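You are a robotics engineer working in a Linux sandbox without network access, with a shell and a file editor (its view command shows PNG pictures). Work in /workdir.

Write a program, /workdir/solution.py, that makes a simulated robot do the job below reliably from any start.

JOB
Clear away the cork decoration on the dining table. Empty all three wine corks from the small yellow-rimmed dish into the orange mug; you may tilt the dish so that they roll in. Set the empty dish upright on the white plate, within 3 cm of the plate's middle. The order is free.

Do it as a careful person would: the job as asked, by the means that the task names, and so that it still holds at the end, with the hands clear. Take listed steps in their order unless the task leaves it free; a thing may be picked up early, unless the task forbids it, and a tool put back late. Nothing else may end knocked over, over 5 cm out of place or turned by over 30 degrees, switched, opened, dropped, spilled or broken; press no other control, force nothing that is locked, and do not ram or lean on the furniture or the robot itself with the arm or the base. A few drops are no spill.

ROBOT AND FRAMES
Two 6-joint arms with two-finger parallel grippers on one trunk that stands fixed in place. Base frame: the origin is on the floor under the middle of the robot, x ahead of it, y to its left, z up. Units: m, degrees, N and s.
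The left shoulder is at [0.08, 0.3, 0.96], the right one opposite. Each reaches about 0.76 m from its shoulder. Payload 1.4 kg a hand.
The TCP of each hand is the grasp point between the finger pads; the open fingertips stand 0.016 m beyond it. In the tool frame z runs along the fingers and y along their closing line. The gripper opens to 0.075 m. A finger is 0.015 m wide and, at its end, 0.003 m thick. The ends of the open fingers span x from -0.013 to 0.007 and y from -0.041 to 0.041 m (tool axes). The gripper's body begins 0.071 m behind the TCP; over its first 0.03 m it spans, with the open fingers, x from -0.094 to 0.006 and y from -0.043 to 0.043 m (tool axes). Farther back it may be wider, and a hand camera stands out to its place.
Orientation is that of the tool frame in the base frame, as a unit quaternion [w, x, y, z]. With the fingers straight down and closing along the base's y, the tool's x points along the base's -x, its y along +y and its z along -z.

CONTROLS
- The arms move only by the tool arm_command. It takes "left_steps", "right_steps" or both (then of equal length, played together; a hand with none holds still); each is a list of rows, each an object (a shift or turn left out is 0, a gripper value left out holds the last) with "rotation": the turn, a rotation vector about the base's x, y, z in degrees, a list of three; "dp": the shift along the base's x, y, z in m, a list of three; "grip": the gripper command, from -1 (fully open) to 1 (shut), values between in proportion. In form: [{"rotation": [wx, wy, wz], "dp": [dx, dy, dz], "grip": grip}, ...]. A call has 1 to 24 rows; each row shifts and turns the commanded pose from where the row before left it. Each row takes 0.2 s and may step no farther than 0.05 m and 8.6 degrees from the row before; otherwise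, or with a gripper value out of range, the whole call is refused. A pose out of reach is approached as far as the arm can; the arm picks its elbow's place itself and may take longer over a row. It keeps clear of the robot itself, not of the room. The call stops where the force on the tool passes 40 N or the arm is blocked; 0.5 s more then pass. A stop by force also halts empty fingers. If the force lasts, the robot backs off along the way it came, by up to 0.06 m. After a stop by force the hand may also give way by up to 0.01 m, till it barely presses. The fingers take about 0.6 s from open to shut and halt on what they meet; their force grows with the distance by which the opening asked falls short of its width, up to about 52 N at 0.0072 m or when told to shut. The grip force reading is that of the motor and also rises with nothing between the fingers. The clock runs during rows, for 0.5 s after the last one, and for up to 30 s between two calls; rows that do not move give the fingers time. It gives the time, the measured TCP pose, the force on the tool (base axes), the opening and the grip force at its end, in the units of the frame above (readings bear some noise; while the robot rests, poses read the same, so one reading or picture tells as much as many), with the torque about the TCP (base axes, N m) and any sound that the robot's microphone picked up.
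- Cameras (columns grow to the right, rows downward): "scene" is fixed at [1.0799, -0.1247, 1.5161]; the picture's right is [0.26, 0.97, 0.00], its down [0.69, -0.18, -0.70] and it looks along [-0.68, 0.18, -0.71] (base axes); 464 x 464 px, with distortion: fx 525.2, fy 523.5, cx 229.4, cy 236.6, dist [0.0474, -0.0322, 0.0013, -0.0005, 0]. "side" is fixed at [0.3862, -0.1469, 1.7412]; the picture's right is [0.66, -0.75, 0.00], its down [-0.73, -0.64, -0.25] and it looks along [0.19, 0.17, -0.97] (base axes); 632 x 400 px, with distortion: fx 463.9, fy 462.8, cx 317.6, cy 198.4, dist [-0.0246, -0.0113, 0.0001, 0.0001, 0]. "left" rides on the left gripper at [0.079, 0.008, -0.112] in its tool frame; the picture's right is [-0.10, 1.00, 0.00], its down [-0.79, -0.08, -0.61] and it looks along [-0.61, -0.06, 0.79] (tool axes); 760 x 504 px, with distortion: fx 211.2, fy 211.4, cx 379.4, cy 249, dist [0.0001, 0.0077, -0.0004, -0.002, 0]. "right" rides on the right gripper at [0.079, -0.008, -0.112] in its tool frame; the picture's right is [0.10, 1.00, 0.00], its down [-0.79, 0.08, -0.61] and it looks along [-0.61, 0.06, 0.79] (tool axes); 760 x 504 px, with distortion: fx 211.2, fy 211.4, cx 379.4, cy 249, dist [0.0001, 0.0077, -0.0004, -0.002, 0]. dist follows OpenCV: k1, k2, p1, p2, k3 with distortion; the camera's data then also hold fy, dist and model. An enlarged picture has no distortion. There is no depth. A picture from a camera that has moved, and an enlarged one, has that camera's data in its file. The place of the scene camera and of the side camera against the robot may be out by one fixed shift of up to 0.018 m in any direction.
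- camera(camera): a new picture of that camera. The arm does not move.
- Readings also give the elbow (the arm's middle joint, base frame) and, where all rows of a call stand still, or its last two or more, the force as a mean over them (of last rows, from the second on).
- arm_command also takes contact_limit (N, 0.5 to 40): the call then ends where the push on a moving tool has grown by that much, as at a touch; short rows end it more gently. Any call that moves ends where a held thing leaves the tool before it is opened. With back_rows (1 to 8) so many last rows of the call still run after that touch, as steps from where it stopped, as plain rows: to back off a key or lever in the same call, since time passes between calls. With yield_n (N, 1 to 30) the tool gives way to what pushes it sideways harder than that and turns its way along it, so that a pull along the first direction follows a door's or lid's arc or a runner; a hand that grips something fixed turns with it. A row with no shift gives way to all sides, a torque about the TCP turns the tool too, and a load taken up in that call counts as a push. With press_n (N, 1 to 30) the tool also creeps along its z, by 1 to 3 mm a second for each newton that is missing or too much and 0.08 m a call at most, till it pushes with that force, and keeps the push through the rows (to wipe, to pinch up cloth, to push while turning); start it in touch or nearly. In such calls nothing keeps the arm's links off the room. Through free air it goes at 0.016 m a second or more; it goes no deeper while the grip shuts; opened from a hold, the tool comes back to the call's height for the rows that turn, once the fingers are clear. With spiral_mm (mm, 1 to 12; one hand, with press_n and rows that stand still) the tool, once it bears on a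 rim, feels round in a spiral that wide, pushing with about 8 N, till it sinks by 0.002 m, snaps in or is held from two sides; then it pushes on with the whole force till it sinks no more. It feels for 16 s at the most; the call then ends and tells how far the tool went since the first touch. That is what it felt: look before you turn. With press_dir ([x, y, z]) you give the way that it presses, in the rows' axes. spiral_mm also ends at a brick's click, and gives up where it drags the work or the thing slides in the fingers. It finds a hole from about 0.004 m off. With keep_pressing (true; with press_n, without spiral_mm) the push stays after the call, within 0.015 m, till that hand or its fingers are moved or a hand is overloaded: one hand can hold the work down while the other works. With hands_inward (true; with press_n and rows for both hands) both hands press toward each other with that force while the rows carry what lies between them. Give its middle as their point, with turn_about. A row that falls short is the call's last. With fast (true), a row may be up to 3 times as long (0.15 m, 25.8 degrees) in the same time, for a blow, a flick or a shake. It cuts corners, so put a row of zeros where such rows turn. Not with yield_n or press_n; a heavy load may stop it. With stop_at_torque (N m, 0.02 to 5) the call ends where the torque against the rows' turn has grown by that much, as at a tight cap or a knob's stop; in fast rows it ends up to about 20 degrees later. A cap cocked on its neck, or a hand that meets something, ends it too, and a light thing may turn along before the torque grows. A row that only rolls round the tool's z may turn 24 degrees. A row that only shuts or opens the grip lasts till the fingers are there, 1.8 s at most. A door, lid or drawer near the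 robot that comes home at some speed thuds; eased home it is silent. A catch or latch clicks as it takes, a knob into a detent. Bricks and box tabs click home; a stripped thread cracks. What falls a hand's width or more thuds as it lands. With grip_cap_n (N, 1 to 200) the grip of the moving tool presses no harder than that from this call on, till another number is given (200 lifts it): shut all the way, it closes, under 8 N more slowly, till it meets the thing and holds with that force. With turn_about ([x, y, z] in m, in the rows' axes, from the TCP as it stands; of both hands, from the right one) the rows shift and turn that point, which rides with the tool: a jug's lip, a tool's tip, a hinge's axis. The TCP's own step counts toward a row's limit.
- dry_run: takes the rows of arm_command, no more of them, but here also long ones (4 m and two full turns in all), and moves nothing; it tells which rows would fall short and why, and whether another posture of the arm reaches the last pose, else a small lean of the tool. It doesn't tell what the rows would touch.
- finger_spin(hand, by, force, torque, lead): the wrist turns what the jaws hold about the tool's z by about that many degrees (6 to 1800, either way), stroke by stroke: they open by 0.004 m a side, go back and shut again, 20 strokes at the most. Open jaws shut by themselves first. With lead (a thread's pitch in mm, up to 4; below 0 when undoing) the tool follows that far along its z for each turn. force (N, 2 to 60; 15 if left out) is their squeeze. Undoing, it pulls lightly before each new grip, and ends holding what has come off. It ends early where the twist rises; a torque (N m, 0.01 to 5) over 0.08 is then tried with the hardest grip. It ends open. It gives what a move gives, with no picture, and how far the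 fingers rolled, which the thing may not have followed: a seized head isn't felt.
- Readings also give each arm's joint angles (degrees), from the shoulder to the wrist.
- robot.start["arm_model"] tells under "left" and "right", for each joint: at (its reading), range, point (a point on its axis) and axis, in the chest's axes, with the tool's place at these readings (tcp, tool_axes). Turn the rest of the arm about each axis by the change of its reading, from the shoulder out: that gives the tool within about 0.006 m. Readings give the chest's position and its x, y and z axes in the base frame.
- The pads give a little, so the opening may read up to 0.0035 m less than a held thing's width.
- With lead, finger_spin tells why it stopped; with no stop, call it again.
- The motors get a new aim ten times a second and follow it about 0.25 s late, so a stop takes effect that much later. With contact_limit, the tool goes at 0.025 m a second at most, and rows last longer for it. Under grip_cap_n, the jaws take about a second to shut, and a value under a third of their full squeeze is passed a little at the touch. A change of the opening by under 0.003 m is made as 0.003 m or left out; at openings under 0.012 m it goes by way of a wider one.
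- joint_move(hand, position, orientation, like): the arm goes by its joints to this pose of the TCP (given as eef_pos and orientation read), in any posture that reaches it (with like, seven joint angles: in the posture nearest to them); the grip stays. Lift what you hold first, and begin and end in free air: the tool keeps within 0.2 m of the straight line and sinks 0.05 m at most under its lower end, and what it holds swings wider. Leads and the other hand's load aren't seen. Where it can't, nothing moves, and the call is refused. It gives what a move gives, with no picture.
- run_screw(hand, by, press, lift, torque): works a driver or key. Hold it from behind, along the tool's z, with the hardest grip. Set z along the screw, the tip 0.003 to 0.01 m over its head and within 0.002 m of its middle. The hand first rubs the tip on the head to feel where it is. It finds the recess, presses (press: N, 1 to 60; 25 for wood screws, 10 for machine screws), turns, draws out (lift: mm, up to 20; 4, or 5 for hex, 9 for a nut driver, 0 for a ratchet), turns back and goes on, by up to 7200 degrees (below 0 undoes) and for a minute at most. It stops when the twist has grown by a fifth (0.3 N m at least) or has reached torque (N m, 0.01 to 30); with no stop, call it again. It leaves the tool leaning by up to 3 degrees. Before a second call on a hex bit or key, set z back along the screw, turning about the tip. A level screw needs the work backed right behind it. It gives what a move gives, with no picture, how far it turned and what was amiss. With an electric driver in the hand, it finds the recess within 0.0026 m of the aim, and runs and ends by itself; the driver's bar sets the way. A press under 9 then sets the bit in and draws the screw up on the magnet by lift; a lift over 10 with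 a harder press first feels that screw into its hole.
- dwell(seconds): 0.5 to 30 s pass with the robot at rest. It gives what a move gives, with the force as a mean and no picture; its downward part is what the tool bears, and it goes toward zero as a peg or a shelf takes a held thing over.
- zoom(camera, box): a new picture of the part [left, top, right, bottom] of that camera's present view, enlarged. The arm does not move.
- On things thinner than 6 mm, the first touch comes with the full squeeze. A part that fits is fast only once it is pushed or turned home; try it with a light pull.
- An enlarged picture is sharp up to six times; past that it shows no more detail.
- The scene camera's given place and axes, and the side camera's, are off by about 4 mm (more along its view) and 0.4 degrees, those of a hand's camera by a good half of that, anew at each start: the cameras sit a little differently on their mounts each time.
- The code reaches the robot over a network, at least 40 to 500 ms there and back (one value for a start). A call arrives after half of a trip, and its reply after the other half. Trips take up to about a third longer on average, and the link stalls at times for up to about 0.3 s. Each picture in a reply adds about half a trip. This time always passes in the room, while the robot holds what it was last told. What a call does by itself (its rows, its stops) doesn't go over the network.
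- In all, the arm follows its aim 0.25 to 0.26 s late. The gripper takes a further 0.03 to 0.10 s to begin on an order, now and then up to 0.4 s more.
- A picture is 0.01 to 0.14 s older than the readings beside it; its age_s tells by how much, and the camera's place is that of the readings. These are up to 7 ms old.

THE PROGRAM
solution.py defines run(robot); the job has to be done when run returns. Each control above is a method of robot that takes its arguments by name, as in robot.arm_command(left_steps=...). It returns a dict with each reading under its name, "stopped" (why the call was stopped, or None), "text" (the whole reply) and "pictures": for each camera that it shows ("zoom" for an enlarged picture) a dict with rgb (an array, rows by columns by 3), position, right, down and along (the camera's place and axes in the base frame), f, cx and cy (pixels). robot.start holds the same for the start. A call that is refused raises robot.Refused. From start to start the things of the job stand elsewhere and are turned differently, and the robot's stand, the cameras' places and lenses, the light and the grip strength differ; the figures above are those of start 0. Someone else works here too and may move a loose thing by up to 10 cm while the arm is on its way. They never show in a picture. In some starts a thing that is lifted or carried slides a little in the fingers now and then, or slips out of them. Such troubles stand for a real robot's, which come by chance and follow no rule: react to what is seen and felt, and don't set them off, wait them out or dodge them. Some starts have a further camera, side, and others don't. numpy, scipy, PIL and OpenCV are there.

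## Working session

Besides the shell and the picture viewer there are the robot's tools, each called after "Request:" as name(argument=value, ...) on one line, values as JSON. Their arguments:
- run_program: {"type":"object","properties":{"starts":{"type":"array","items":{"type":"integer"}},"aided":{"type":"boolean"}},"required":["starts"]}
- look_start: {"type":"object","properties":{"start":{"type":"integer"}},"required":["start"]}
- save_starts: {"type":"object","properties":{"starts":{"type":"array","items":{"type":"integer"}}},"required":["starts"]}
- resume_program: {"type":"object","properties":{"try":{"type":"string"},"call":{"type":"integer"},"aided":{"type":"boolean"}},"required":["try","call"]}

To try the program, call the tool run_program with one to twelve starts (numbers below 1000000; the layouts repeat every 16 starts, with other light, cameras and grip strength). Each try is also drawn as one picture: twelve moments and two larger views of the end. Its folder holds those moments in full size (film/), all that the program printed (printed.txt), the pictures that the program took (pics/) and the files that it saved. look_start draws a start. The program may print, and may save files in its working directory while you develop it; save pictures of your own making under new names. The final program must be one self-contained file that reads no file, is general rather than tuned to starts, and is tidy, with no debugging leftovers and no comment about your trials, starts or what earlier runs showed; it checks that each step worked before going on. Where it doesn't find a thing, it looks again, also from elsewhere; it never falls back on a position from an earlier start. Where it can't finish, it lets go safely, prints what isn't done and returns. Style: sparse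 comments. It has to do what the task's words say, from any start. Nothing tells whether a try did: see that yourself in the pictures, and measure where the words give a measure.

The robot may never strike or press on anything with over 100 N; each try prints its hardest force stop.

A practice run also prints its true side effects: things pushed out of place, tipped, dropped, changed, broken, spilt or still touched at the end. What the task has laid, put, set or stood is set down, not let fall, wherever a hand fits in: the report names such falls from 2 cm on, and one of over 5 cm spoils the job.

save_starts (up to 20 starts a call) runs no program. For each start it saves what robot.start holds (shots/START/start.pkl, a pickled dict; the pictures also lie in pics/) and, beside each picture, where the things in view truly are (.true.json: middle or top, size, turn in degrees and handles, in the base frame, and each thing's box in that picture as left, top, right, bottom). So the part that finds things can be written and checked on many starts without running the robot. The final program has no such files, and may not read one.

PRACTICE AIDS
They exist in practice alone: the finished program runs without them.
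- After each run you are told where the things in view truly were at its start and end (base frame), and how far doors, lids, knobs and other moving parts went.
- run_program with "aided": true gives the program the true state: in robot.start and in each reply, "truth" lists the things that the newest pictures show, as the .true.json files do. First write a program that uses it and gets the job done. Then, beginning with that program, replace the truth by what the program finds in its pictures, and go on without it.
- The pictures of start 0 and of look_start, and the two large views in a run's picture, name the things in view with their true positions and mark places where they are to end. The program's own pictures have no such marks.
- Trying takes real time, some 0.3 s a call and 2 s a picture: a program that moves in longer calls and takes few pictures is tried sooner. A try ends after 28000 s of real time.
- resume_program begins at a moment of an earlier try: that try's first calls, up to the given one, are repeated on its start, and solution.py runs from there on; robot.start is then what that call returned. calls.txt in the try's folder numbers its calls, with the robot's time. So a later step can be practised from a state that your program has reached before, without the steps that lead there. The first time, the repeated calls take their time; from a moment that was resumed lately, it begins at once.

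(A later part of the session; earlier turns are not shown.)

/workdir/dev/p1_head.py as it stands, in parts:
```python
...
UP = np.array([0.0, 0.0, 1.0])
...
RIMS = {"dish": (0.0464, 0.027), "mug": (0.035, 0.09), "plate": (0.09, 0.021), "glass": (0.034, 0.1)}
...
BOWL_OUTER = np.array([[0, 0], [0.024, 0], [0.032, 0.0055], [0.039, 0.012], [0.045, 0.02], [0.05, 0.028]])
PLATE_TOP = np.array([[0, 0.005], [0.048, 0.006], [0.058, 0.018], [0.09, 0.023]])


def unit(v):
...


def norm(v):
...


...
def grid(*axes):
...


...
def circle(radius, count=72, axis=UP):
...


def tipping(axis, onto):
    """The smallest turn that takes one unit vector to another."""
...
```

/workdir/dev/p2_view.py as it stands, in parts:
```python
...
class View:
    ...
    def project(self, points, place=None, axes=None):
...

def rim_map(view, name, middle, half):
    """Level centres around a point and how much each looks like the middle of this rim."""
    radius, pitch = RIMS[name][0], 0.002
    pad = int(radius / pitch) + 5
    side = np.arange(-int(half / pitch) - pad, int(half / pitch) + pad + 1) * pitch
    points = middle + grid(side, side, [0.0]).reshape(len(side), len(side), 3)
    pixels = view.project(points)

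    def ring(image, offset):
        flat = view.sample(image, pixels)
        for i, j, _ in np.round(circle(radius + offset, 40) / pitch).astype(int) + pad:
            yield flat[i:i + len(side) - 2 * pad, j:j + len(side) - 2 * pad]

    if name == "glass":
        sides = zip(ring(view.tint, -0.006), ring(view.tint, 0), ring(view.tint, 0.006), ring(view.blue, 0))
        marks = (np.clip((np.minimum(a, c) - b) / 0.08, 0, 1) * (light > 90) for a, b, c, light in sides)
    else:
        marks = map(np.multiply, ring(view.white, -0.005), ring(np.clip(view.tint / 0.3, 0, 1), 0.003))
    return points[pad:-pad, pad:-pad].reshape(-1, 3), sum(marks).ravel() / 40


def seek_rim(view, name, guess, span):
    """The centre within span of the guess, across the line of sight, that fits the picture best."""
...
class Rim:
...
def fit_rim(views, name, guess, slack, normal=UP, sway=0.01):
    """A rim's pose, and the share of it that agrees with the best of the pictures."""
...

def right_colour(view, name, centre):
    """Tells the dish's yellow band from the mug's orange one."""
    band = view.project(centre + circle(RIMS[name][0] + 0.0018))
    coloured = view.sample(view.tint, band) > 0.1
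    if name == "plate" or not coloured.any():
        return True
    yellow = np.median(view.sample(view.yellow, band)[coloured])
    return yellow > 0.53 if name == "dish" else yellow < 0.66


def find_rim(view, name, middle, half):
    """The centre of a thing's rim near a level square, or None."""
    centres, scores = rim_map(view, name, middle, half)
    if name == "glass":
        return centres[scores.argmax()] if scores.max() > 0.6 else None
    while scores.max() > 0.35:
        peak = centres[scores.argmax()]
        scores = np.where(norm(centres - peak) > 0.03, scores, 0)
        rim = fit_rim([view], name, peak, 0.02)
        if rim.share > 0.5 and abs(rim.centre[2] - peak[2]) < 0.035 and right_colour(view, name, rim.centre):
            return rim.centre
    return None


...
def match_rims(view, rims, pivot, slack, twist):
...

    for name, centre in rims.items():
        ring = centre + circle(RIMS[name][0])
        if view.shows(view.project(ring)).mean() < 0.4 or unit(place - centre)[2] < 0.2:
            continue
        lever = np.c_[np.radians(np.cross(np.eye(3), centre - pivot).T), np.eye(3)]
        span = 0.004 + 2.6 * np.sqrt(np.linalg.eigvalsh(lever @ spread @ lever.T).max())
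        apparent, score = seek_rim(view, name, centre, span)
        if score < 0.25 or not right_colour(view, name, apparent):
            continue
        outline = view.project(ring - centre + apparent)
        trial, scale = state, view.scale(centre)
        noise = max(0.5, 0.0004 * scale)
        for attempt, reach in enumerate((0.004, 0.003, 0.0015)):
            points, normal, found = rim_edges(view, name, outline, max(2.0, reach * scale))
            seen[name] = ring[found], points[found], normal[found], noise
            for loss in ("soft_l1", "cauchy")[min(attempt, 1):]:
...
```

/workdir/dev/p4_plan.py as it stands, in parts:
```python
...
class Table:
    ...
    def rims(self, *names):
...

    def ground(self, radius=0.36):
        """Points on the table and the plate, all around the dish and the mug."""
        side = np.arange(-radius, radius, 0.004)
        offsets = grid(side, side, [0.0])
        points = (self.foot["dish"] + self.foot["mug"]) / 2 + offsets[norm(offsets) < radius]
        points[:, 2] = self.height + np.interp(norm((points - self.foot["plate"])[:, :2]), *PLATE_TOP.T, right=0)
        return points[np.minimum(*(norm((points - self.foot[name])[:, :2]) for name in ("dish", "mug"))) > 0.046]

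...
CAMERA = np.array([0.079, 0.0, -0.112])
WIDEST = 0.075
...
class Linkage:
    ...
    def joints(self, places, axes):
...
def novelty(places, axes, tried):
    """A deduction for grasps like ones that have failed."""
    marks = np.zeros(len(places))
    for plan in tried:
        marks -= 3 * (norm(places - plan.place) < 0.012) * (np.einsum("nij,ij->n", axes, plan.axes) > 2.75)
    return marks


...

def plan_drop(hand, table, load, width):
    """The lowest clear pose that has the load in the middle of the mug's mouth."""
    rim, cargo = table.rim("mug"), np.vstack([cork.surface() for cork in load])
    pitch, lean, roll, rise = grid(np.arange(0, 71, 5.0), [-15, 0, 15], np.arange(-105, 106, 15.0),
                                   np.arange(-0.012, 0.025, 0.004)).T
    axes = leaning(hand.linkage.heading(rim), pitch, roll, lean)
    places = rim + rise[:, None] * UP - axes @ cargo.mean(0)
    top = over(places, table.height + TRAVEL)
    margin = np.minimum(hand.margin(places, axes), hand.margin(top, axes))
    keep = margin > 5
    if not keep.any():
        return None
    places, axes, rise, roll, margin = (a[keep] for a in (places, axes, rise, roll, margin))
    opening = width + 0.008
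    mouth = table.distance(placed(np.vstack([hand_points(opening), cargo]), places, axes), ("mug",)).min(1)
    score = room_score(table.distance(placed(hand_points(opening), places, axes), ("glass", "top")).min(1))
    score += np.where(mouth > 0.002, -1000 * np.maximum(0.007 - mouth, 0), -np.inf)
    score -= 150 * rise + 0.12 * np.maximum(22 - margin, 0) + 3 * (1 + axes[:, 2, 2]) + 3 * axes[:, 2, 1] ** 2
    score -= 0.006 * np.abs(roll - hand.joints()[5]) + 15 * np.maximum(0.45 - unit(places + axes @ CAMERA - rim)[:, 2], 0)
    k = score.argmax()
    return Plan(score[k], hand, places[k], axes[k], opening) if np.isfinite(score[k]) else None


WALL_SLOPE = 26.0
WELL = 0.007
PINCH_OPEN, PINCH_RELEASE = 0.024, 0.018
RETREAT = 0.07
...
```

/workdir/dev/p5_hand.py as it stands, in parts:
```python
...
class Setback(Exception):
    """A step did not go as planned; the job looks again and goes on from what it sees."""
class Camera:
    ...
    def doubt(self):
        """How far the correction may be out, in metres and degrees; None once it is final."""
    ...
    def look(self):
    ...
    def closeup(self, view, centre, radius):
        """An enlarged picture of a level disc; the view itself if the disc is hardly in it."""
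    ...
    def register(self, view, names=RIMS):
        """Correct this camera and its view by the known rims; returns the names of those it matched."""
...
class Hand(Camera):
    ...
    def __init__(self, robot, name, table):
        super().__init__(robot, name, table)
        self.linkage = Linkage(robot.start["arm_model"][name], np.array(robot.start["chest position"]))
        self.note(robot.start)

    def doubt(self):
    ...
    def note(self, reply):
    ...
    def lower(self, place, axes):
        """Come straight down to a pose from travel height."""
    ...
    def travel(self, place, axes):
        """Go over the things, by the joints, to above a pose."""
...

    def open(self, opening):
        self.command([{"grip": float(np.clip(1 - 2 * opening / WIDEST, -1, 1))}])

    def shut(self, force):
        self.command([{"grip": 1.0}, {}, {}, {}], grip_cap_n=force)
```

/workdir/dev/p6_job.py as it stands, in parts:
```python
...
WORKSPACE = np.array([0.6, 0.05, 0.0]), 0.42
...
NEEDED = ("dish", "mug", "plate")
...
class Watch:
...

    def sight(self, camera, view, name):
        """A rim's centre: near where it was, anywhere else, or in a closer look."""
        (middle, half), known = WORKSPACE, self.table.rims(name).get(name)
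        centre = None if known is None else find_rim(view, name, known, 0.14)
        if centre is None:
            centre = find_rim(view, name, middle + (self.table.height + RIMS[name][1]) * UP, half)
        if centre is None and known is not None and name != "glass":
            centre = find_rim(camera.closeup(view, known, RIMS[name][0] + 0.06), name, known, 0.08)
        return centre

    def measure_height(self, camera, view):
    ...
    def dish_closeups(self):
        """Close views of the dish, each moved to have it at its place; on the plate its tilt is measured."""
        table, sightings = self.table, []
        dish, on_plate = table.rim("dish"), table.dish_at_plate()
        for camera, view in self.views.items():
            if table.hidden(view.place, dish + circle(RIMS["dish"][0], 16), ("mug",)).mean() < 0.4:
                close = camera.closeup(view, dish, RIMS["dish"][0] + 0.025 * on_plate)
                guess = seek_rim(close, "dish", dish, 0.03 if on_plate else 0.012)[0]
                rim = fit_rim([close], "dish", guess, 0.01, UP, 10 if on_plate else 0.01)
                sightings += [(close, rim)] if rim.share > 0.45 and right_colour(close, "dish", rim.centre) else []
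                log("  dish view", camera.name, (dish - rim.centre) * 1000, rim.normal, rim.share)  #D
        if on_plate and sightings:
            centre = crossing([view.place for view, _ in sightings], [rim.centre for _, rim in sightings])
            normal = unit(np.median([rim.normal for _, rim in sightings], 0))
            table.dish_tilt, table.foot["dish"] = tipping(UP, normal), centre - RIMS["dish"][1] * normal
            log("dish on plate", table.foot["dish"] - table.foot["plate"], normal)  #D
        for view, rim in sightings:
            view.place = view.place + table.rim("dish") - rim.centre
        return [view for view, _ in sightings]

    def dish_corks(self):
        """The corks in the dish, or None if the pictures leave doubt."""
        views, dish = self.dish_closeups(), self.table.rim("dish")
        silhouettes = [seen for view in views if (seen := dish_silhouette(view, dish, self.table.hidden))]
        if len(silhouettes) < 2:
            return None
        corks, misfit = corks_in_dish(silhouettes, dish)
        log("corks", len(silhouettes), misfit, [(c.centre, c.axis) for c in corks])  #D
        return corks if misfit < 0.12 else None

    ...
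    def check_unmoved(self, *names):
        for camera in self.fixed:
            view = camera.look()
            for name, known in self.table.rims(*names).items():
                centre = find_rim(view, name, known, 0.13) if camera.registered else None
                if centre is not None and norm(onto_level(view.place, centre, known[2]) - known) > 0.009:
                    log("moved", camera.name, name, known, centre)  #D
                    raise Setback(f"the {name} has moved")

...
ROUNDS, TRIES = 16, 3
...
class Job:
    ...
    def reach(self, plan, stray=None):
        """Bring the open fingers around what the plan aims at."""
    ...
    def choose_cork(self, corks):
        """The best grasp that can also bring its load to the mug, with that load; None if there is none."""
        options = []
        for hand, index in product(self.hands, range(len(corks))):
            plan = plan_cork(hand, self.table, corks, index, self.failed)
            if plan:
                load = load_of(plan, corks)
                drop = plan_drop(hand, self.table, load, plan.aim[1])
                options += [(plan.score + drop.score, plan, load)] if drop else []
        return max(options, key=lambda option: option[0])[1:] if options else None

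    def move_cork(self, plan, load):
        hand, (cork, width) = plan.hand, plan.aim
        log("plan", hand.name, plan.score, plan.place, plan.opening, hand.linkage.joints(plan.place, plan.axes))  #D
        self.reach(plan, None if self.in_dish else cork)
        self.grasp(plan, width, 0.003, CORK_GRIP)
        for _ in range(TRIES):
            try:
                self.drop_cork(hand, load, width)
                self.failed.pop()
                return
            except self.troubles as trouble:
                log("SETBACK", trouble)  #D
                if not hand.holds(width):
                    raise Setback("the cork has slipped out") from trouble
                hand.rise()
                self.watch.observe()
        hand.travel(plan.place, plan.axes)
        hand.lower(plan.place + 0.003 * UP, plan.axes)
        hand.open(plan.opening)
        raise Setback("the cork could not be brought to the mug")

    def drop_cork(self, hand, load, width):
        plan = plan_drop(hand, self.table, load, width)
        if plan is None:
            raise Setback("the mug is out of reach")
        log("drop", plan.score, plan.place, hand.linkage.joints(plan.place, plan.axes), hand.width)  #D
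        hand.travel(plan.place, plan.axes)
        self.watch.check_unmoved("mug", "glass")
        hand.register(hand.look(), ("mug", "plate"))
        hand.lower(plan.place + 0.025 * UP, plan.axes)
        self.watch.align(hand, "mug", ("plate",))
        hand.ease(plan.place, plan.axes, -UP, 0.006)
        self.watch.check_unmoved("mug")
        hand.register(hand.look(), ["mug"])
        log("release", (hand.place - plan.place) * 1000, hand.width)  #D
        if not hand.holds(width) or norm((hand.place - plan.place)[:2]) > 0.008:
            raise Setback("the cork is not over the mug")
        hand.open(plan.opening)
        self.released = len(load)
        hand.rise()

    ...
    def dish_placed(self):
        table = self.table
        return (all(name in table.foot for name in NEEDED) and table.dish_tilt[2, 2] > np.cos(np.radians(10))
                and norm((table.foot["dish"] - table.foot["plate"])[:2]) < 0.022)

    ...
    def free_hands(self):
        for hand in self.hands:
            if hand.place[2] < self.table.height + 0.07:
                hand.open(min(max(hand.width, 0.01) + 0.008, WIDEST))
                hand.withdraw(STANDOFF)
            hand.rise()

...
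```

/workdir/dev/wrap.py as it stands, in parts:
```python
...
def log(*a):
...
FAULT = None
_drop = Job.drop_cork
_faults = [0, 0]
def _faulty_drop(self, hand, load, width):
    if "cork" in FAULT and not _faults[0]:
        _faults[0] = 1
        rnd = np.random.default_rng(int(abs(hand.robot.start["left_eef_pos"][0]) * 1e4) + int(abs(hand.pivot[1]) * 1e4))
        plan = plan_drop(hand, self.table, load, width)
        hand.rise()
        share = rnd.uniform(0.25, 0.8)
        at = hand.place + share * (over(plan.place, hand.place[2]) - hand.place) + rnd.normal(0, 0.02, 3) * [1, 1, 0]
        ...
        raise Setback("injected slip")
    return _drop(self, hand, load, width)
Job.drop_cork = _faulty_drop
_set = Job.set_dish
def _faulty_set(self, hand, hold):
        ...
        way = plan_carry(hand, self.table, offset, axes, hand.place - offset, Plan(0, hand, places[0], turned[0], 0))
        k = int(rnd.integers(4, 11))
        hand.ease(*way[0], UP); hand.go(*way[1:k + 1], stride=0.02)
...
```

View /workdir/pics/a.png

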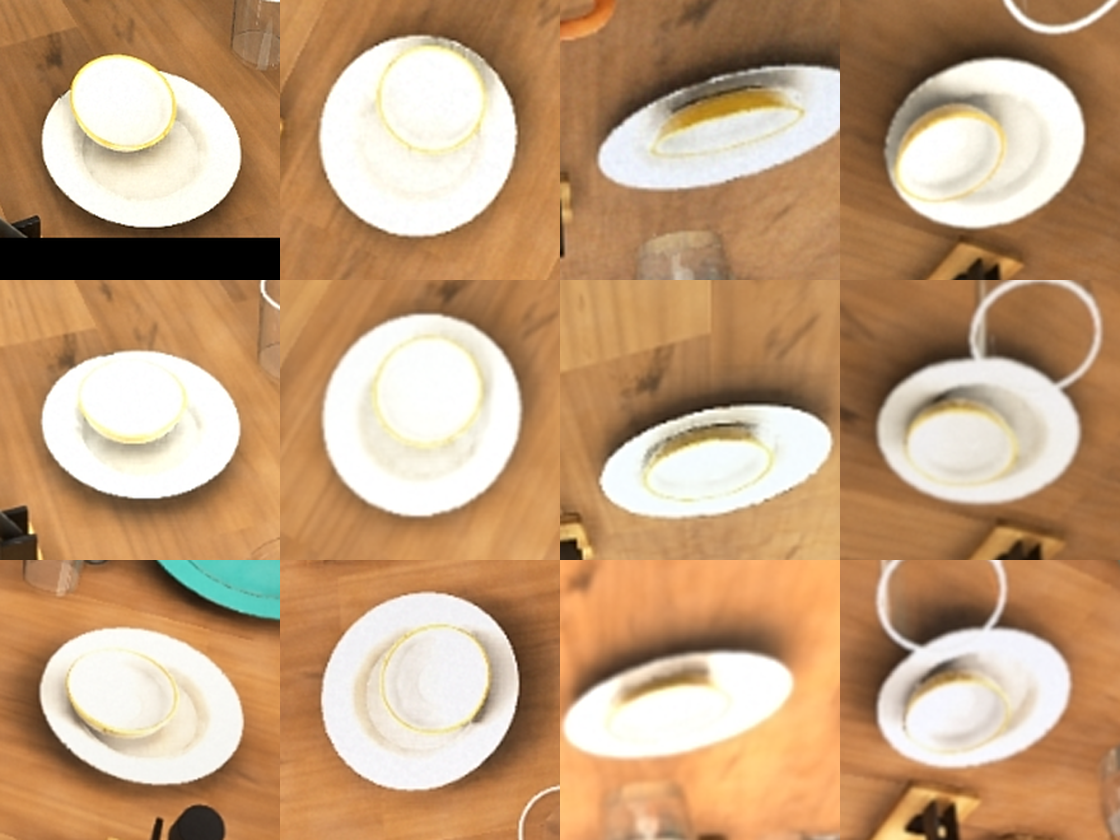

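```bash
cd /workdir/dev; python3 - <<'E'
def sub(f,*pairs):
    s=open(f).read()
    for a,b in pairs:
        assert s.count(a)==1,(f,a,s.count(a))
        s=s.replace(a,b)
    open(f,'w').write(s)
sub('p2_view.py',
('''def rim_map(view, name, middle, half):
    """Level centres around a point and how much each looks like the middle of this rim."""''',
'''def rim_map(view, name, middle, half, normal=UP):
    """Centres on a plane around a point and how much each looks like the middle of this rim."""'''),
('''    points = middle + grid(side, side, [0.0]).reshape(len(side), len(side), 3)
    pixels = view.project(points)

    def ring''','''    points = middle + grid(side, side, [0.0]).reshape(len(side), len(side), 3) @ tipping(UP, normal).T
    pixels = view.project(points)

    def ring'''),
('''def find_rim(view, name, middle, half):
    """The centre of a thing's rim near a level square, or None."""
    centres, scores = rim_map(view, name, middle, half)
    if name == "glass":
        return centres[scores.argmax()] if scores.max() > 0.6 else None
    while scores.max() > 0.35:
        peak = centres[scores.argmax()]
        scores = np.where(norm(centres - peak) > 0.03, scores, 0)
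        rim = fit_rim([view], name, peak, 0.02)
        if rim.share > 0.5 and abs(rim.centre[2] - peak[2]) < 0.035 and right_colour(view, name, rim.centre):
            return rim.centre
    return None
''','''def level_rims(view, name, middle, half):
    """Centres near a level square that may be those of this rim, the likeliest first."""
    centres, scores = rim_map(view, name, middle, half)
    while scores.max() > (0.6 if name == "glass" else 0.35):
        peak = centres[scores.argmax()]
        scores = np.where(norm(centres - peak) > 0.03, scores, 0)
        rim = Rim(peak, UP, 1.0) if name == "glass" else fit_rim([view], name, peak, 0.02)
        if rim.share > 0.5 and abs(rim.centre[2] - peak[2]) < 0.035 and right_colour(view, name, rim):
            yield rim.centre


def leaning_dish(view, middle, half):
    """The rim near a point that best fits a dish at any slight tilt."""
    peaks = []
    for normal in unit(UP + np.vstack([circle(0, 1), circle(0.2, 8), circle(0.42, 12)])):
        centres, scores = rim_map(view, "dish", middle, half, normal)
        peaks.append((scores.max(), centres[scores.argmax()], normal))
    likeliest = [peaks[0], *sorted(peaks[1:], key=lambda peak: -peak[0])[:3]]
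    return max((fit_rim([view], "dish", centre, 0.01, normal, 10) for _, centre, normal in likeliest),
               key=lambda rim: rim.share)
'''),
('''def right_colour(view, name, centre):''','''def right_colour(view, name, rim):'''),
('''    band = view.project(centre + circle(RIMS[name][0] + 0.0018))''','''    band = view.project(rim.centre + circle(RIMS[name][0] + 0.0018, 72, rim.normal))'''),
('''    if name == "plate" or not coloured.any():''','''    if name not in ("dish", "mug") or not coloured.any():'''),
('''not right_colour(view, name, apparent)''','''not right_colour(view, name, Rim(apparent, UP))'''),
)
sub('p4_plan.py',
('''    def ground(self''','''    def dish_upright(self):
        return self.dish_tilt[2, 2] > np.cos(np.radians(10))

    def mistaken(self, name, eye, centre):
        """Whether what looks like the dish's rim is in line with the mug's, or the other way round."""
        other = {"dish": "mug", "mug": "dish"}.get(name)
        return other in self.foot and norm(np.cross(unit(centre - eye), self.rim(other) - eye)) < 0.015

    def ground(self'''),
('def plan_drop(hand, table, load, width):','def plan_drop(hand, table, load, width, tried):'),
('''    score -= 0.006 * np.abs(roll - hand.joints()[5]) + 15 * np.maximum(0.45 - unit(places + axes @ CAMERA - rim)[:, 2], 0)
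''','''    score -= 15 * np.maximum(0.45 - unit(places + axes @ CAMERA - rim)[:, 2], 0)
    score += novelty(places, axes, tried) - 0.006 * np.abs(roll - hand.joints()[5])
'''),
('"""A deduction for grasps like ones that have failed."""','"""A deduction for poses like ones that have failed."""'),
('''WALL_SLOPE = 26.0
WELL = 0.007
''','''WALL_SLOPE = 26.0
'''),
)
sub('p1_head.py',('''[0.09, 0.023]])
''','''[0.09, 0.023]])
WELL = 0.007
'''))
sub('p5_hand.py',
('''        self.note(robot.start)
''','''        self.gripping = False
        self.note(robot.start)
'''),
('''    def open(self, opening):
''','''    def open(self, opening):
        self.gripping = False
'''),
('''    def shut(self, force):
''','''    def shut(self, force):
        self.gripping = True
'''))
sub('p6_job.py',
('''    def sight(self, camera, view, name):
        """A rim's centre: near where it was, anywhere else, or in a closer look."""
        (middle, half), known = WORKSPACE, self.table.rims(name).get(name)
        centre = None if known is None else find_rim(view, name, known, 0.14)
        if centre is None:
            centre = find_rim(view, name, middle + (self.table.height + RIMS[name][1]) * UP, half)
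        if centre is None and known is not None and name != "glass":
            centre = find_rim(camera.closeup(view, known, RIMS[name][0] + 0.06), name, known, 0.08)
        return centre
''','''    def candidates(self, camera, view, name):
        """Likely centres of a rim: near where it was, anywhere else, and in closer looks."""
        table, (middle, half), (radius, height) = self.table, WORKSPACE, RIMS[name]
        if name in table.foot:
            yield from level_rims(view, name, table.rim(name), 0.14)
        yield from level_rims(view, name, middle + (table.height + height) * UP, half)
        if name in table.foot and name != "glass":
            yield from level_rims(camera.closeup(view, table.rim(name), radius + 0.06), name, table.rim(name), 0.08)
        if name == "dish" and "plate" in table.foot:
            middle = table.foot["plate"] + (WELL + height) * UP
            rim = leaning_dish(camera.closeup(view, middle, 0.15), middle, 0.12)
            log("  on plate?", camera.name, rim)  #D
            if rim.share > 0.5:
                yield rim.centre

    def sight(self, camera, view, name):
        return next((centre for centre in self.candidates(camera, view, name)
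                     if not self.table.mistaken(name, view.place, centre)), None)
'''),
('''                close = camera.closeup(view, dish, RIMS["dish"][0] + 0.025 * on_plate)
                guess = seek_rim(close, "dish", dish, 0.03 if on_plate else 0.012)[0]
                rim = fit_rim([close], "dish", guess, 0.01, UP, 10 if on_plate else 0.01)
                sightings += [(close, rim)] if rim.share > 0.45 and right_colour(close, "dish", rim.centre) else []
''','''                close = camera.closeup(view, dish, RIMS["dish"][0] + 0.03 * on_plate)
                rim = (leaning_dish(close, dish + WELL * UP, 0.045) if on_plate
                       else fit_rim([close], "dish", seek_rim(close, "dish", dish, 0.012)[0], 0.01))
                sightings += [(close, rim)] if rim.share > 0.45 and right_colour(close, "dish", rim) else []
'''),
('''        """The corks in the dish, or None if the pictures leave doubt."""
        views, dish = self.dish_closeups(), self.table.rim("dish")
''','''        """The corks in the upright dish, or None if the pictures leave doubt."""
        views, dish = self.dish_closeups(), self.table.rim("dish")
        if len(views) > 1 and not self.table.dish_upright():
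            return []
'''),
('''                centre = find_rim(view, name, known, 0.13) if camera.registered else None
''','''                centre = next(level_rims(view, name, known, 0.13), None) if camera.registered else None
'''),
('''plan_drop(hand, self.table, load, plan.aim[1])''','''plan_drop(hand, self.table, load, plan.aim[1], self.failed)'''),
('''        for _ in range(TRIES):
            try:
                self.drop_cork(hand, load, width)
                self.failed.pop()
                return
''','''        for _ in range(TRIES):
            try:
                self.drop_cork(hand, load, width)
                self.failed.clear()
                return
'''),
('''        hand.travel(plan.place, plan.axes)
        hand.lower(plan.place + 0.003 * UP, plan.axes)
        hand.open(plan.opening)
        raise Setback("the cork could not be brought to the mug")
''','''        back = self.table.foot["dish"] + offset + 0.004 * UP if self.in_dish else plan.place + 0.003 * UP
        hand.travel(back, plan.axes)
        hand.register(hand.look())
        hand.lower(back, plan.axes)
        raise Setback("the cork could not be brought to the mug")
'''),
('''        self.reach(plan, None if self.in_dish else cork)
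''','''        offset = plan.place - self.table.foot["dish"]
        self.reach(plan, None if self.in_dish else cork)
'''),
('''        plan = plan_drop(hand, self.table, load, width)
        if plan is None:
            raise Setback("the mug is out of reach")
''','''        plan = plan_drop(hand, self.table, load, width, self.failed)
        if plan is None:
            raise Setback("the mug is out of reach")
'''),
('''        hand.lower(plan.place + 0.025 * UP, plan.axes)
''','''        hand.lower(plan.place + 0.025 * UP, plan.axes)
        self.failed.append(plan)
'''),
('''        return (all(name in table.foot for name in NEEDED) and table.dish_tilt[2, 2] > np.cos(np.radians(10))
''','''        return (all(name in table.foot for name in NEEDED) and table.dish_upright()
'''),
('''                hand.open(min(max(hand.width, 0.01) + 0.008, WIDEST))
''','''                if hand.gripping:
                    hand.open(max(hand.width, 0.01) + 0.008)
'''),
)
sub('wrap.py',('plan = plan_drop(hand, self.table, load, width)','plan = plan_drop(hand, self.table, load, width, [])'),
('k = int(rnd.integers(4, 11))','k = int(rnd.integers(6, 12))'),
('''    return _drop(self, hand, load, width)
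''','''    if "blind" in FAULT and _faults[0] < 3:
        _faults[0] += 1
        _open = hand.open
        def refuse(*a): raise Setback("injected blindness")
        self.watch.align = refuse
        try: return _drop(self, hand, load, width)
        finally: del self.watch.align
    return _drop(self, hand, load, width)
'''))
E
grep -n "find_rim" *.py | grep -v "^t_\|^sol\|^body\|^final\|^v0\|^base" | head; FAULT=dish,blind sh build.sh dev; python3 -c "import sol"
```

```text
(no output)
```

Request:
run_program(starts=[55,56,57,58,60,61,62,63])

```text
start 55: the program ran to its end; ended at 663 s after 792 calls; force stops 0; side effects: small dish was dropped, not set down; picture: runs/014_start55/film.png
truly, at the start (base frame, m): wine cork middle [0.51, 0.096, 0.768], turned 43.0 degrees; mug middle [0.487, -0.044, 0.795], turned -55.0 degrees; wine cork middle [0.533, 0.075, 0.786], turned 53.0 degrees; wine cork middle [0.531, 0.106, 0.772], turned 43.0 degrees; small dish middle [0.516, 0.092, 0.765], turned 45.0 degrees; side plate middle [0.652, 0.253, 0.762], turned 134.0 degrees; tumbler middle [0.484, 0.293, 0.8], turned 45.0 degrees; spoon middle [0.42, 0.407, 0.752], turned -135.0 degrees
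truly, at the end (base frame, m): wine cork middle [0.468, -0.047, 0.777], turned 20.0 degrees; mug middle [0.487, -0.044, 0.795], turned -55.0 degrees; wine cork middle [0.475, -0.015, 0.767], turned -84.0 degrees; wine cork middle [0.485, -0.032, 0.781], turned 41.0 degrees; side plate middle [0.652, 0.253, 0.762], turned 134.0 degrees; tumbler middle [0.484, 0.293, 0.8], turned 45.0 degrees; spoon middle [0.42, 0.407, 0.752], turned -135.0 degrees; dinner plate middle [0.537, 0.523, 0.762], turned 45.0 degrees; fork middle [0.651, 0.636, 0.751], turned -135.0 degrees; water jug middle [0.851, 0.423, 0.845], turned -155.0 degrees
truly, parts that move: nutcracker lever turns from 0 (shut) to 60 (open) degrees: 0.1 at the start, 0.1 to 0.1 on the way, 0.1 at the end
Setback: the cork could not be brought to the mug
Setback: the dish has slipped out
Setback: not found: dish
Setback: not found: dish
Setback: not found: dish
Setback: not found: dish
Setback: not found: dish
Setback: not found: dish
Setback: not found: dish
Setback: not found: dish
Setback: not found: dish
Setback: not found: dish
Setback: not found: dish

start 56: the program ran to its end; ended at 273 s after 277 calls; force stops 0; side effects: none; picture: runs/014_start56/film.png
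truly, at the start (base frame, m): wine cork middle [0.439, 0.096, 0.768], turned 43.0 degrees; mug middle [0.511, -0.06, 0.795], turned 126.0 degrees; wine cork middle [0.463, 0.075, 0.786], turned 53.0 degrees; wine cork middle [0.461, 0.106, 0.772], turned 43.0 degrees; small dish middle [0.446, 0.092, 0.765], turned 45.0 degrees; side plate middle [0.594, 0.221, 0.762], turned -49.0 degrees; tumbler middle [0.414, 0.293, 0.8], turned 45.0 degrees; spoon middle [0.349, 0.407, 0.752], turned -135.0 degrees; dinner plate middle [0.467, 0.523, 0.762], turned 45.0 degrees
truly, at the end (base frame, m): wine cork middle [0.518, -0.073, 0.786], turned 36.0 degrees; mug middle [0.511, -0.06, 0.795], turned 126.0 degrees; wine cork middle [0.51, -0.083, 0.767], turned 35.0 degrees; wine cork middle [0.529, -0.066, 0.767], turned 37.0 degrees; small dish middle [0.594, 0.203, 0.77], turned 61.0 degrees; side plate middle [0.594, 0.221, 0.762], turned -49.0 degrees; tumbler middle [0.414, 0.293, 0.8], turned 45.0 degrees; spoon middle [0.349, 0.407, 0.752], turned -135.0 degrees; dinner plate middle [0.467, 0.523, 0.762], turned 45.0 degrees; nutcracker lever middle [0.809, 0.139, 0.925], turned to 0.1 degrees (shut 0.0, open 60.0)
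truly, parts that move: nutcracker lever turns from 0 (shut) to 60 (open) degrees: 0.1 at the start, 0.1 to 0.1 on the way, 0.1 at the end
Setback: the cork could not be brought to the mug
Setback: the dish has slipped out

start 57: the program ran to its end; ended at 602 s after 409 calls; force stops 0; side effects: none; picture: runs/014_start57/film.png
truly, at the start (base frame, m): wine cork middle [0.51, 0.025, 0.768], turned 43.0 degrees; mug middle [0.574, -0.179, 0.795], turned 54.0 degrees; wine cork middle [0.533, 0.004, 0.786], turned 53.0 degrees; wine cork middle [0.531, 0.035, 0.772], turned 43.0 degrees; small dish middle [0.516, 0.021, 0.765], turned 45.0 degrees; side plate middle [0.636, 0.133, 0.762], turned 143.0 degrees; tumbler middle [0.484, 0.223, 0.8], turned 45.0 degrees; spoon middle [0.42, 0.336, 0.752], turned -135.0 degrees
truly, at the end (base frame, m): wine cork middle [0.555, -0.205, 0.767], turned 52.0 degrees; mug middle [0.574, -0.179, 0.795], turned 54.0 degrees; wine cork middle [0.567, -0.198, 0.786], turned 53.0 degrees; small dish middle [0.634, 0.134, 0.77], turned 40.0 degrees; side plate middle [0.636, 0.133, 0.762], turned 143.0 degrees; tumbler middle [0.484, 0.223, 0.8], turned 45.0 degrees; spoon middle [0.42, 0.336, 0.752], turned -135.0 degrees; dinner plate middle [0.537, 0.452, 0.762], turned 45.0 degrees
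truly, parts that move: nutcracker lever turns from 0 (shut) to 60 (open) degrees: 0.1 at the start, 0.1 to 0.1 on the way, 0.1 at the end
Setback: the cork could not be brought to the mug
Setback: the dish has slipped out

start 58: the program ran to its end; ended at 527 s after 435 calls; force stops 0; side effects: none; picture: runs/014_start58/film.png
truly, at the start (base frame, m): wine cork middle [0.51, 0.025, 0.768], turned 43.0 degrees; mug middle [0.587, -0.156, 0.795], turned 136.0 degrees; wine cork middle [0.533, 0.004, 0.786], turned 53.0 degrees; wine cork middle [0.531, 0.035, 0.772], turned 43.0 degrees; small dish middle [0.516, 0.021, 0.765], turned 45.0 degrees; side plate middle [0.675, 0.201, 0.762], turned -137.0 degrees; tumbler middle [0.484, 0.223, 0.8], turned 45.0 degrees; spoon middle [0.42, 0.336, 0.752], turned -135.0 degrees
truly, at the end (base frame, m): wine cork middle [0.61, -0.161, 0.767], turned -139.0 degrees; mug middle [0.587, -0.156, 0.795], turned 136.0 degrees; wine cork middle [0.59, -0.175, 0.767], turned 38.0 degrees; wine cork middle [0.605, -0.173, 0.786], turned 38.0 degrees; small dish middle [0.675, 0.199, 0.77], turned 64.0 degrees; side plate middle [0.675, 0.201, 0.762], turned -137.0 degrees; tumbler middle [0.484, 0.223, 0.8], turned 45.0 degrees; spoon middle [0.42, 0.336, 0.752], turned -135.0 degrees; dinner plate middle [0.537, 0.452, 0.762], turned 45.0 degrees
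truly, parts that move: nutcracker lever turns from 0 (shut) to 60 (open) degrees: 0.1 at the start, 0.1 to 0.1 on the way, 0.1 at the end
Setback: the cork could not be brought to the mug
Setback: the fingers missed their hold
Setback: the fingers missed their hold
Setback: the dish has slipped out

start 60: the program ran to its end; ended at 426 s after 341 calls; force stops 0; side effects: none; picture: runs/014_start60/film.png
truly, at the start (base frame, m): wine cork middle [0.475, 0.06, 0.768], turned 43.0 degrees; mug middle [0.535, -0.073, 0.795], turned 139.0 degrees; wine cork middle [0.498, 0.039, 0.786], turned 53.0 degrees; wine cork middle [0.496, 0.071, 0.772], turned 43.0 degrees; small dish middle [0.481, 0.056, 0.765], turned 45.0 degrees; side plate middle [0.583, 0.177, 0.762], turned -42.0 degrees; tumbler middle [0.449, 0.258, 0.8], turned 45.0 degrees; spoon middle [0.385, 0.372, 0.752], turned -135.0 degrees
truly, at the end (base frame, m): wine cork middle [0.536, -0.091, 0.767], turned -156.0 degrees; mug middle [0.535, -0.073, 0.795], turned 139.0 degrees; wine cork middle [0.561, -0.08, 0.767], turned 20.0 degrees; wine cork middle [0.551, -0.076, 0.79], turned -16.0 degrees; small dish middle [0.571, 0.16, 0.77], turned 32.0 degrees; side plate middle [0.583, 0.177, 0.762], turned -42.0 degrees; tumbler middle [0.449, 0.258, 0.8], turned 45.0 degrees; spoon middle [0.385, 0.372, 0.752], turned -135.0 degrees; dinner plate middle [0.502, 0.488, 0.762], turned 45.0 degrees
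truly, parts that move: nutcracker lever turns from 0 (shut) to 60 (open) degrees: 0.1 at the start, 0.1 to 0.1 on the way, 0.1 at the end
Setback: the cork could not be brought to the mug
Setback: the dish has slipped out

start 61: the program ran to its end; ended at 534 s after 399 calls; force stops 0; side effects: none; picture: runs/014_start61/film.png
truly, at the start (base frame, m): wine cork middle [0.475, 0.061, 0.768], turned 43.0 degrees; mug middle [0.564, -0.156, 0.795], turned -126.0 degrees; wine cork middle [0.498, 0.039, 0.786], turned 53.0 degrees; wine cork middle [0.496, 0.071, 0.772], turned 43.0 degrees; small dish middle [0.481, 0.057, 0.765], turned 45.0 degrees; side plate middle [0.619, 0.163, 0.762], turned 137.0 degrees; tumbler middle [0.449, 0.258, 0.8], turned 45.0 degrees; spoon middle [0.385, 0.372, 0.752], turned -135.0 degrees
truly, at the end (base frame, m): wine cork middle [0.576, -0.13, 0.809], turned 119.0 degrees; mug middle [0.564, -0.156, 0.795], turned -126.0 degrees; wine cork middle [0.585, -0.143, 0.826], turned 46.0 degrees; small dish middle [0.611, 0.142, 0.77], turned 25.0 degrees; side plate middle [0.619, 0.163, 0.762], turned 137.0 degrees; tumbler middle [0.449, 0.258, 0.8], turned 45.0 degrees; spoon middle [0.385, 0.372, 0.752], turned -135.0 degrees; dinner plate middle [0.502, 0.488, 0.762], turned 45.0 degrees
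truly, parts that move: nutcracker lever turns from 0 (shut) to 60 (open) degrees: 0.1 at the start, 0.1 to 0.1 on the way, 0.1 at the end
Setback: the cork could not be brought to the mug
Setback: the fingers missed their hold
Setback: the dish has slipped out

start 62: the program ran to its end; ended at 395 s after 408 calls; force stops 0; side effects: none; picture: runs/014_start62/film.png
truly, at the start (base frame, m): wine cork middle [0.475, 0.061, 0.768], turned 43.0 degrees; mug middle [0.542, -0.113, 0.795], turned -101.0 degrees; wine cork middle [0.498, 0.039, 0.786], turned 53.0 degrees; wine cork middle [0.496, 0.071, 0.772], turned 43.0 degrees; small dish middle [0.481, 0.057, 0.765], turned 45.0 degrees; side plate middle [0.655, 0.248, 0.762], turned -57.0 degrees; tumbler middle [0.449, 0.258, 0.8], turned 45.0 degrees; spoon middle [0.385, 0.372, 0.752], turned -135.0 degrees
truly, at the end (base frame, m): wine cork middle [0.535, -0.101, 0.767], turned 28.0 degrees; mug middle [0.542, -0.113, 0.795], turned -101.0 degrees; wine cork middle [0.557, -0.085, 0.767], turned 40.0 degrees; wine cork middle [0.535, -0.09, 0.79], turned -13.0 degrees; small dish middle [0.654, 0.25, 0.77], turned 14.0 degrees; side plate middle [0.655, 0.248, 0.762], turned -57.0 degrees; tumbler middle [0.449, 0.258, 0.8], turned 45.0 degrees; spoon middle [0.385, 0.372, 0.752], turned -135.0 degrees; dinner plate middle [0.502, 0.488, 0.762], turned 45.0 degrees
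truly, parts that move: nutcracker lever turns from 0 (shut) to 60 (open) degrees: 0.1 at the start, 0.1 to 0.1 on the way, 0.1 at the end
Setback: the cork could not be brought to the mug
Setback: the dish has slipped out

start 63: the program ran to its end; ended at 352 s after 322 calls; force stops 0; side effects: none; picture: runs/014_start63/film.png
truly, at the start (base frame, m): wine cork middle [0.439, 0.096, 0.768], turned 43.0 degrees; mug middle [0.551, -0.109, 0.795], turned 175.0 degrees; wine cork middle [0.463, 0.075, 0.786], turned 53.0 degrees; wine cork middle [0.461, 0.106, 0.772], turned 43.0 degrees; small dish middle [0.446, 0.092, 0.765], turned 45.0 degrees; side plate middle [0.566, 0.225, 0.762], turned -34.0 degrees; tumbler middle [0.414, 0.293, 0.8], turned 45.0 degrees; spoon middle [0.349, 0.407, 0.752], turned -135.0 degrees
truly, at the end (base frame, m): wine cork middle [0.555, -0.112, 0.781], turned 21.0 degrees; mug middle [0.551, -0.109, 0.795], turned 175.0 degrees; wine cork middle [0.574, -0.103, 0.767], turned -4.0 degrees; wine cork middle [0.585, -0.108, 0.787], turned 8.0 degrees; small dish middle [0.568, 0.23, 0.77], turned 47.0 degrees; side plate middle [0.566, 0.225, 0.762], turned -34.0 degrees; tumbler middle [0.414, 0.293, 0.8], turned 45.0 degrees; spoon middle [0.349, 0.407, 0.752], turned -135.0 degrees; dinner plate middle [0.467, 0.523, 0.762], turned 45.0 degrees; nutcracker lever middle [0.809, 0.139, 0.925], turned to 0.1 degrees (shut 0.0, open 60.0)
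truly, parts that move: nutcracker lever turns from 0 (shut) to 60 (open) degrees: 0.1 at the start, 0.1 to 0.1 on the way, 0.1 at the end
Setback: the cork could not be brought to the mug
Setback: the dish has moved
Setback: the dish has slipped out
```

```bash
cd /workdir/runs/014_start55; n=$(grep -n "plan dish" log.txt | head -1 | cut -d: -f1); tail -n +$n log.txt | head -48 | cut -c1-170; cat printed.txt | tail -3
```

```text
284 plan dish left -0.7111 [0.4542 0.1262 0.7731] [-15.4 34.5 103.7 16.7 7.3 -74.9]
286   go left [0.4422 0.1376 0.9017] off [0.9198 3.3 5.0] [0.6628 -0.6760 0.4347]
289 register left [-0.5271 1.8 -0.0298] [-18.0 12.8 -2.9] {dish:0.81 mug:0.49 plate:0.50}
290   go left [0.4428 0.1321 0.8285] off [1.5 -2.3 2.0] [-0.2272 -0.2611 0.1550]
291   go left [0.4407 0.1340 0.8174] off [-0.5583 -0.4021 -0.3184] [-0.0206 0.1087 0.0883]
292   go left [0.4418 0.1342 0.8125] off [0.5417 -0.2021 0.8866] [0.0993 -0.1100 0.0348]
293   go left [0.4419 0.1339 0.8089] off [0.6417 -0.5021 -0.0184] [0.0993 -0.1100 0.0348]
294   go left [0.4411 0.1332 0.8070] off [-0.1583 -1.20 1.10] [-0.4450 0.2295 -0.1624]
295   go left [0.4406 0.1345 0.8035] off [-0.6583 0.0979 -1.04] [-0.3143 0.1723 -0.0752]
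298 register left [-0.4403 2.4 -0.1396] [-18.3 10.2 -2.1] {mug:0.42 dish:0.85}
299   go left [0.4431 0.1327 0.7904] off [-3.0 1.38 -2.2] [0.1842 0.7393 -0.0696]
300   go left [0.4493 0.1298 0.7831] off [-0.5749 0.8356 -0.4303] [0.0201 -0.1746 -0.1311]
301   go left [0.4505 0.1283 0.7791] off [-1.32 0.5573 0.2853] [-0.0343 -0.0773 -0.1529]
302   go left [0.4530 0.1274 0.7756] off [0.2797 0.2196 -1.04] [-0.0222 0.0834 -0.0120]
303   go left [0.4539 0.1274 0.7734] off [-0.3028 1.15 0.3431] [-0.0872 0.2049 0.0640]
304 shut 0.0084
306   go left [0.4567 0.1250 0.7759] off [0.5000 0.0000 -5.9] [0.0650 0.1652 -0.0664]
307   go left [0.4577 0.1241 0.7822] off [1.5 -0.9000 -0.0450] [0.0651 -0.3453 0.0559]
308   go left [0.4542 0.1262 0.7830] off [-2.0 1.20 -2.7] [0.4463 0.4038 0.0729]
309   go left [0.4536 0.1267 0.7839] off [-2.6 1.7 -2.2] [0.5229 0.7300 0.1472]
310   go left [0.4534 0.1264 0.7840] off [-2.8 1.40 -2.9] [0.4025 0.7635 -0.0377]
311   go left [0.4537 0.1259 0.7846] off [-2.5 0.9000 -2.4] [0.3267 0.6227 0.1264]
312   go left [0.4562 0.1252 0.7877] off [0.0000 0.2000 0.1000] [-0.0108 0.0244 0.0977]
313   go left [0.4557 0.1246 0.7886] off [-0.5000 -0.4000 -1.40] [0.0000 0.0000 0.0000]
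314   go left [0.4566 0.1260 0.7904] off [0.4000 1.00 0.4000] [-0.0544 -0.1264 0.1093]
315 held dish Rim([0.4982 0.1023 0.7863] [0.1538 0.0306 0.9876] 0.6944) [-3.0 9.0 6.0] [1.9 2.0 -4.9] 0.0078
316   go left [0.4576 0.1251 0.7997] off [1.00 -0.9000 1.8] [-0.5523 0.7353 -0.3781]
317   go left [0.4556 0.1260 0.8022] off [-1.00 0.0000 -0.8156] [0.1694 -0.2644 0.0381]
318   go left [0.4563 0.1258 0.8041] off [-0.3000 -0.2000 -1.10] [0.1437 -0.4389 -0.0527]
319   go left [0.4557 0.1265 0.8058] off [-0.9000 0.5000 -1.27] [0.2502 0.1225 -0.1483]
320   go left [0.4564 0.1257 0.8072] off [-0.2000 -0.3000 0.1320] [0.1070 0.3688 -0.0042]
321   go left [0.2157 0.0579 0.8148] off [101.6 26.4 7.7] [0.1063 -1.46 -0.6762]
322 HEARD (heard: thud, thud)
323   go left [0.2085 0.0564 0.8389] off [2.0 -4.0 4.0] [-1.11 -0.5457 0.2016]
324 FAULT 9 [0.2076 0.0585 0.8378]
324 SETBACK injected slip
325 SETBACK the dish has slipped out
326   go left [0.2070 0.0597 0.8985] off [-0.6000 1.20 -3.1] [0.2847 0.2431 -0.1146]
327   go left [0.3752 0.2393 1.05] off [0.1298 -0.2100 3.9] [-0.6828 -0.0688 0.2590]
330   on plate? scene Rim([0.6628 0.2866 0.8057] [0.2209 0.4413 0.8698] 0.4722)
333   on plate? side Rim([0.6448 0.2175 0.9109] [0.6340 -0.1732 0.7537] 0.4444)
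334 register right [-0.7424 3.5 -3.6] [-13.1 0.0412 -7.9] {mug:1.00 plate:1.00}
336   on plate? right Rim([0.4790 0.0360 0.9060] [-0.0398 -0.0284 0.9988] 0.5417)
337 locate right dish [0.6371 0.2425 0.7467]
338 register left [-0.0031 2.0 -0.2260] [-16.3 5.1 -3.6] {mug:0.97 plate:0.94}
338 observe (mug plate glass dish) 1
339   dish view scene [18.8 77.5 -91.5] [0.6063 -0.4043 0.6848] 0.3889
340   dish view side [-2.0 49.1 -106.4] [0.3755 -0.6577 0.6530] 0.3889
Setback: not found: dish
Setback: not found: dish
Setback: not found: dish
```

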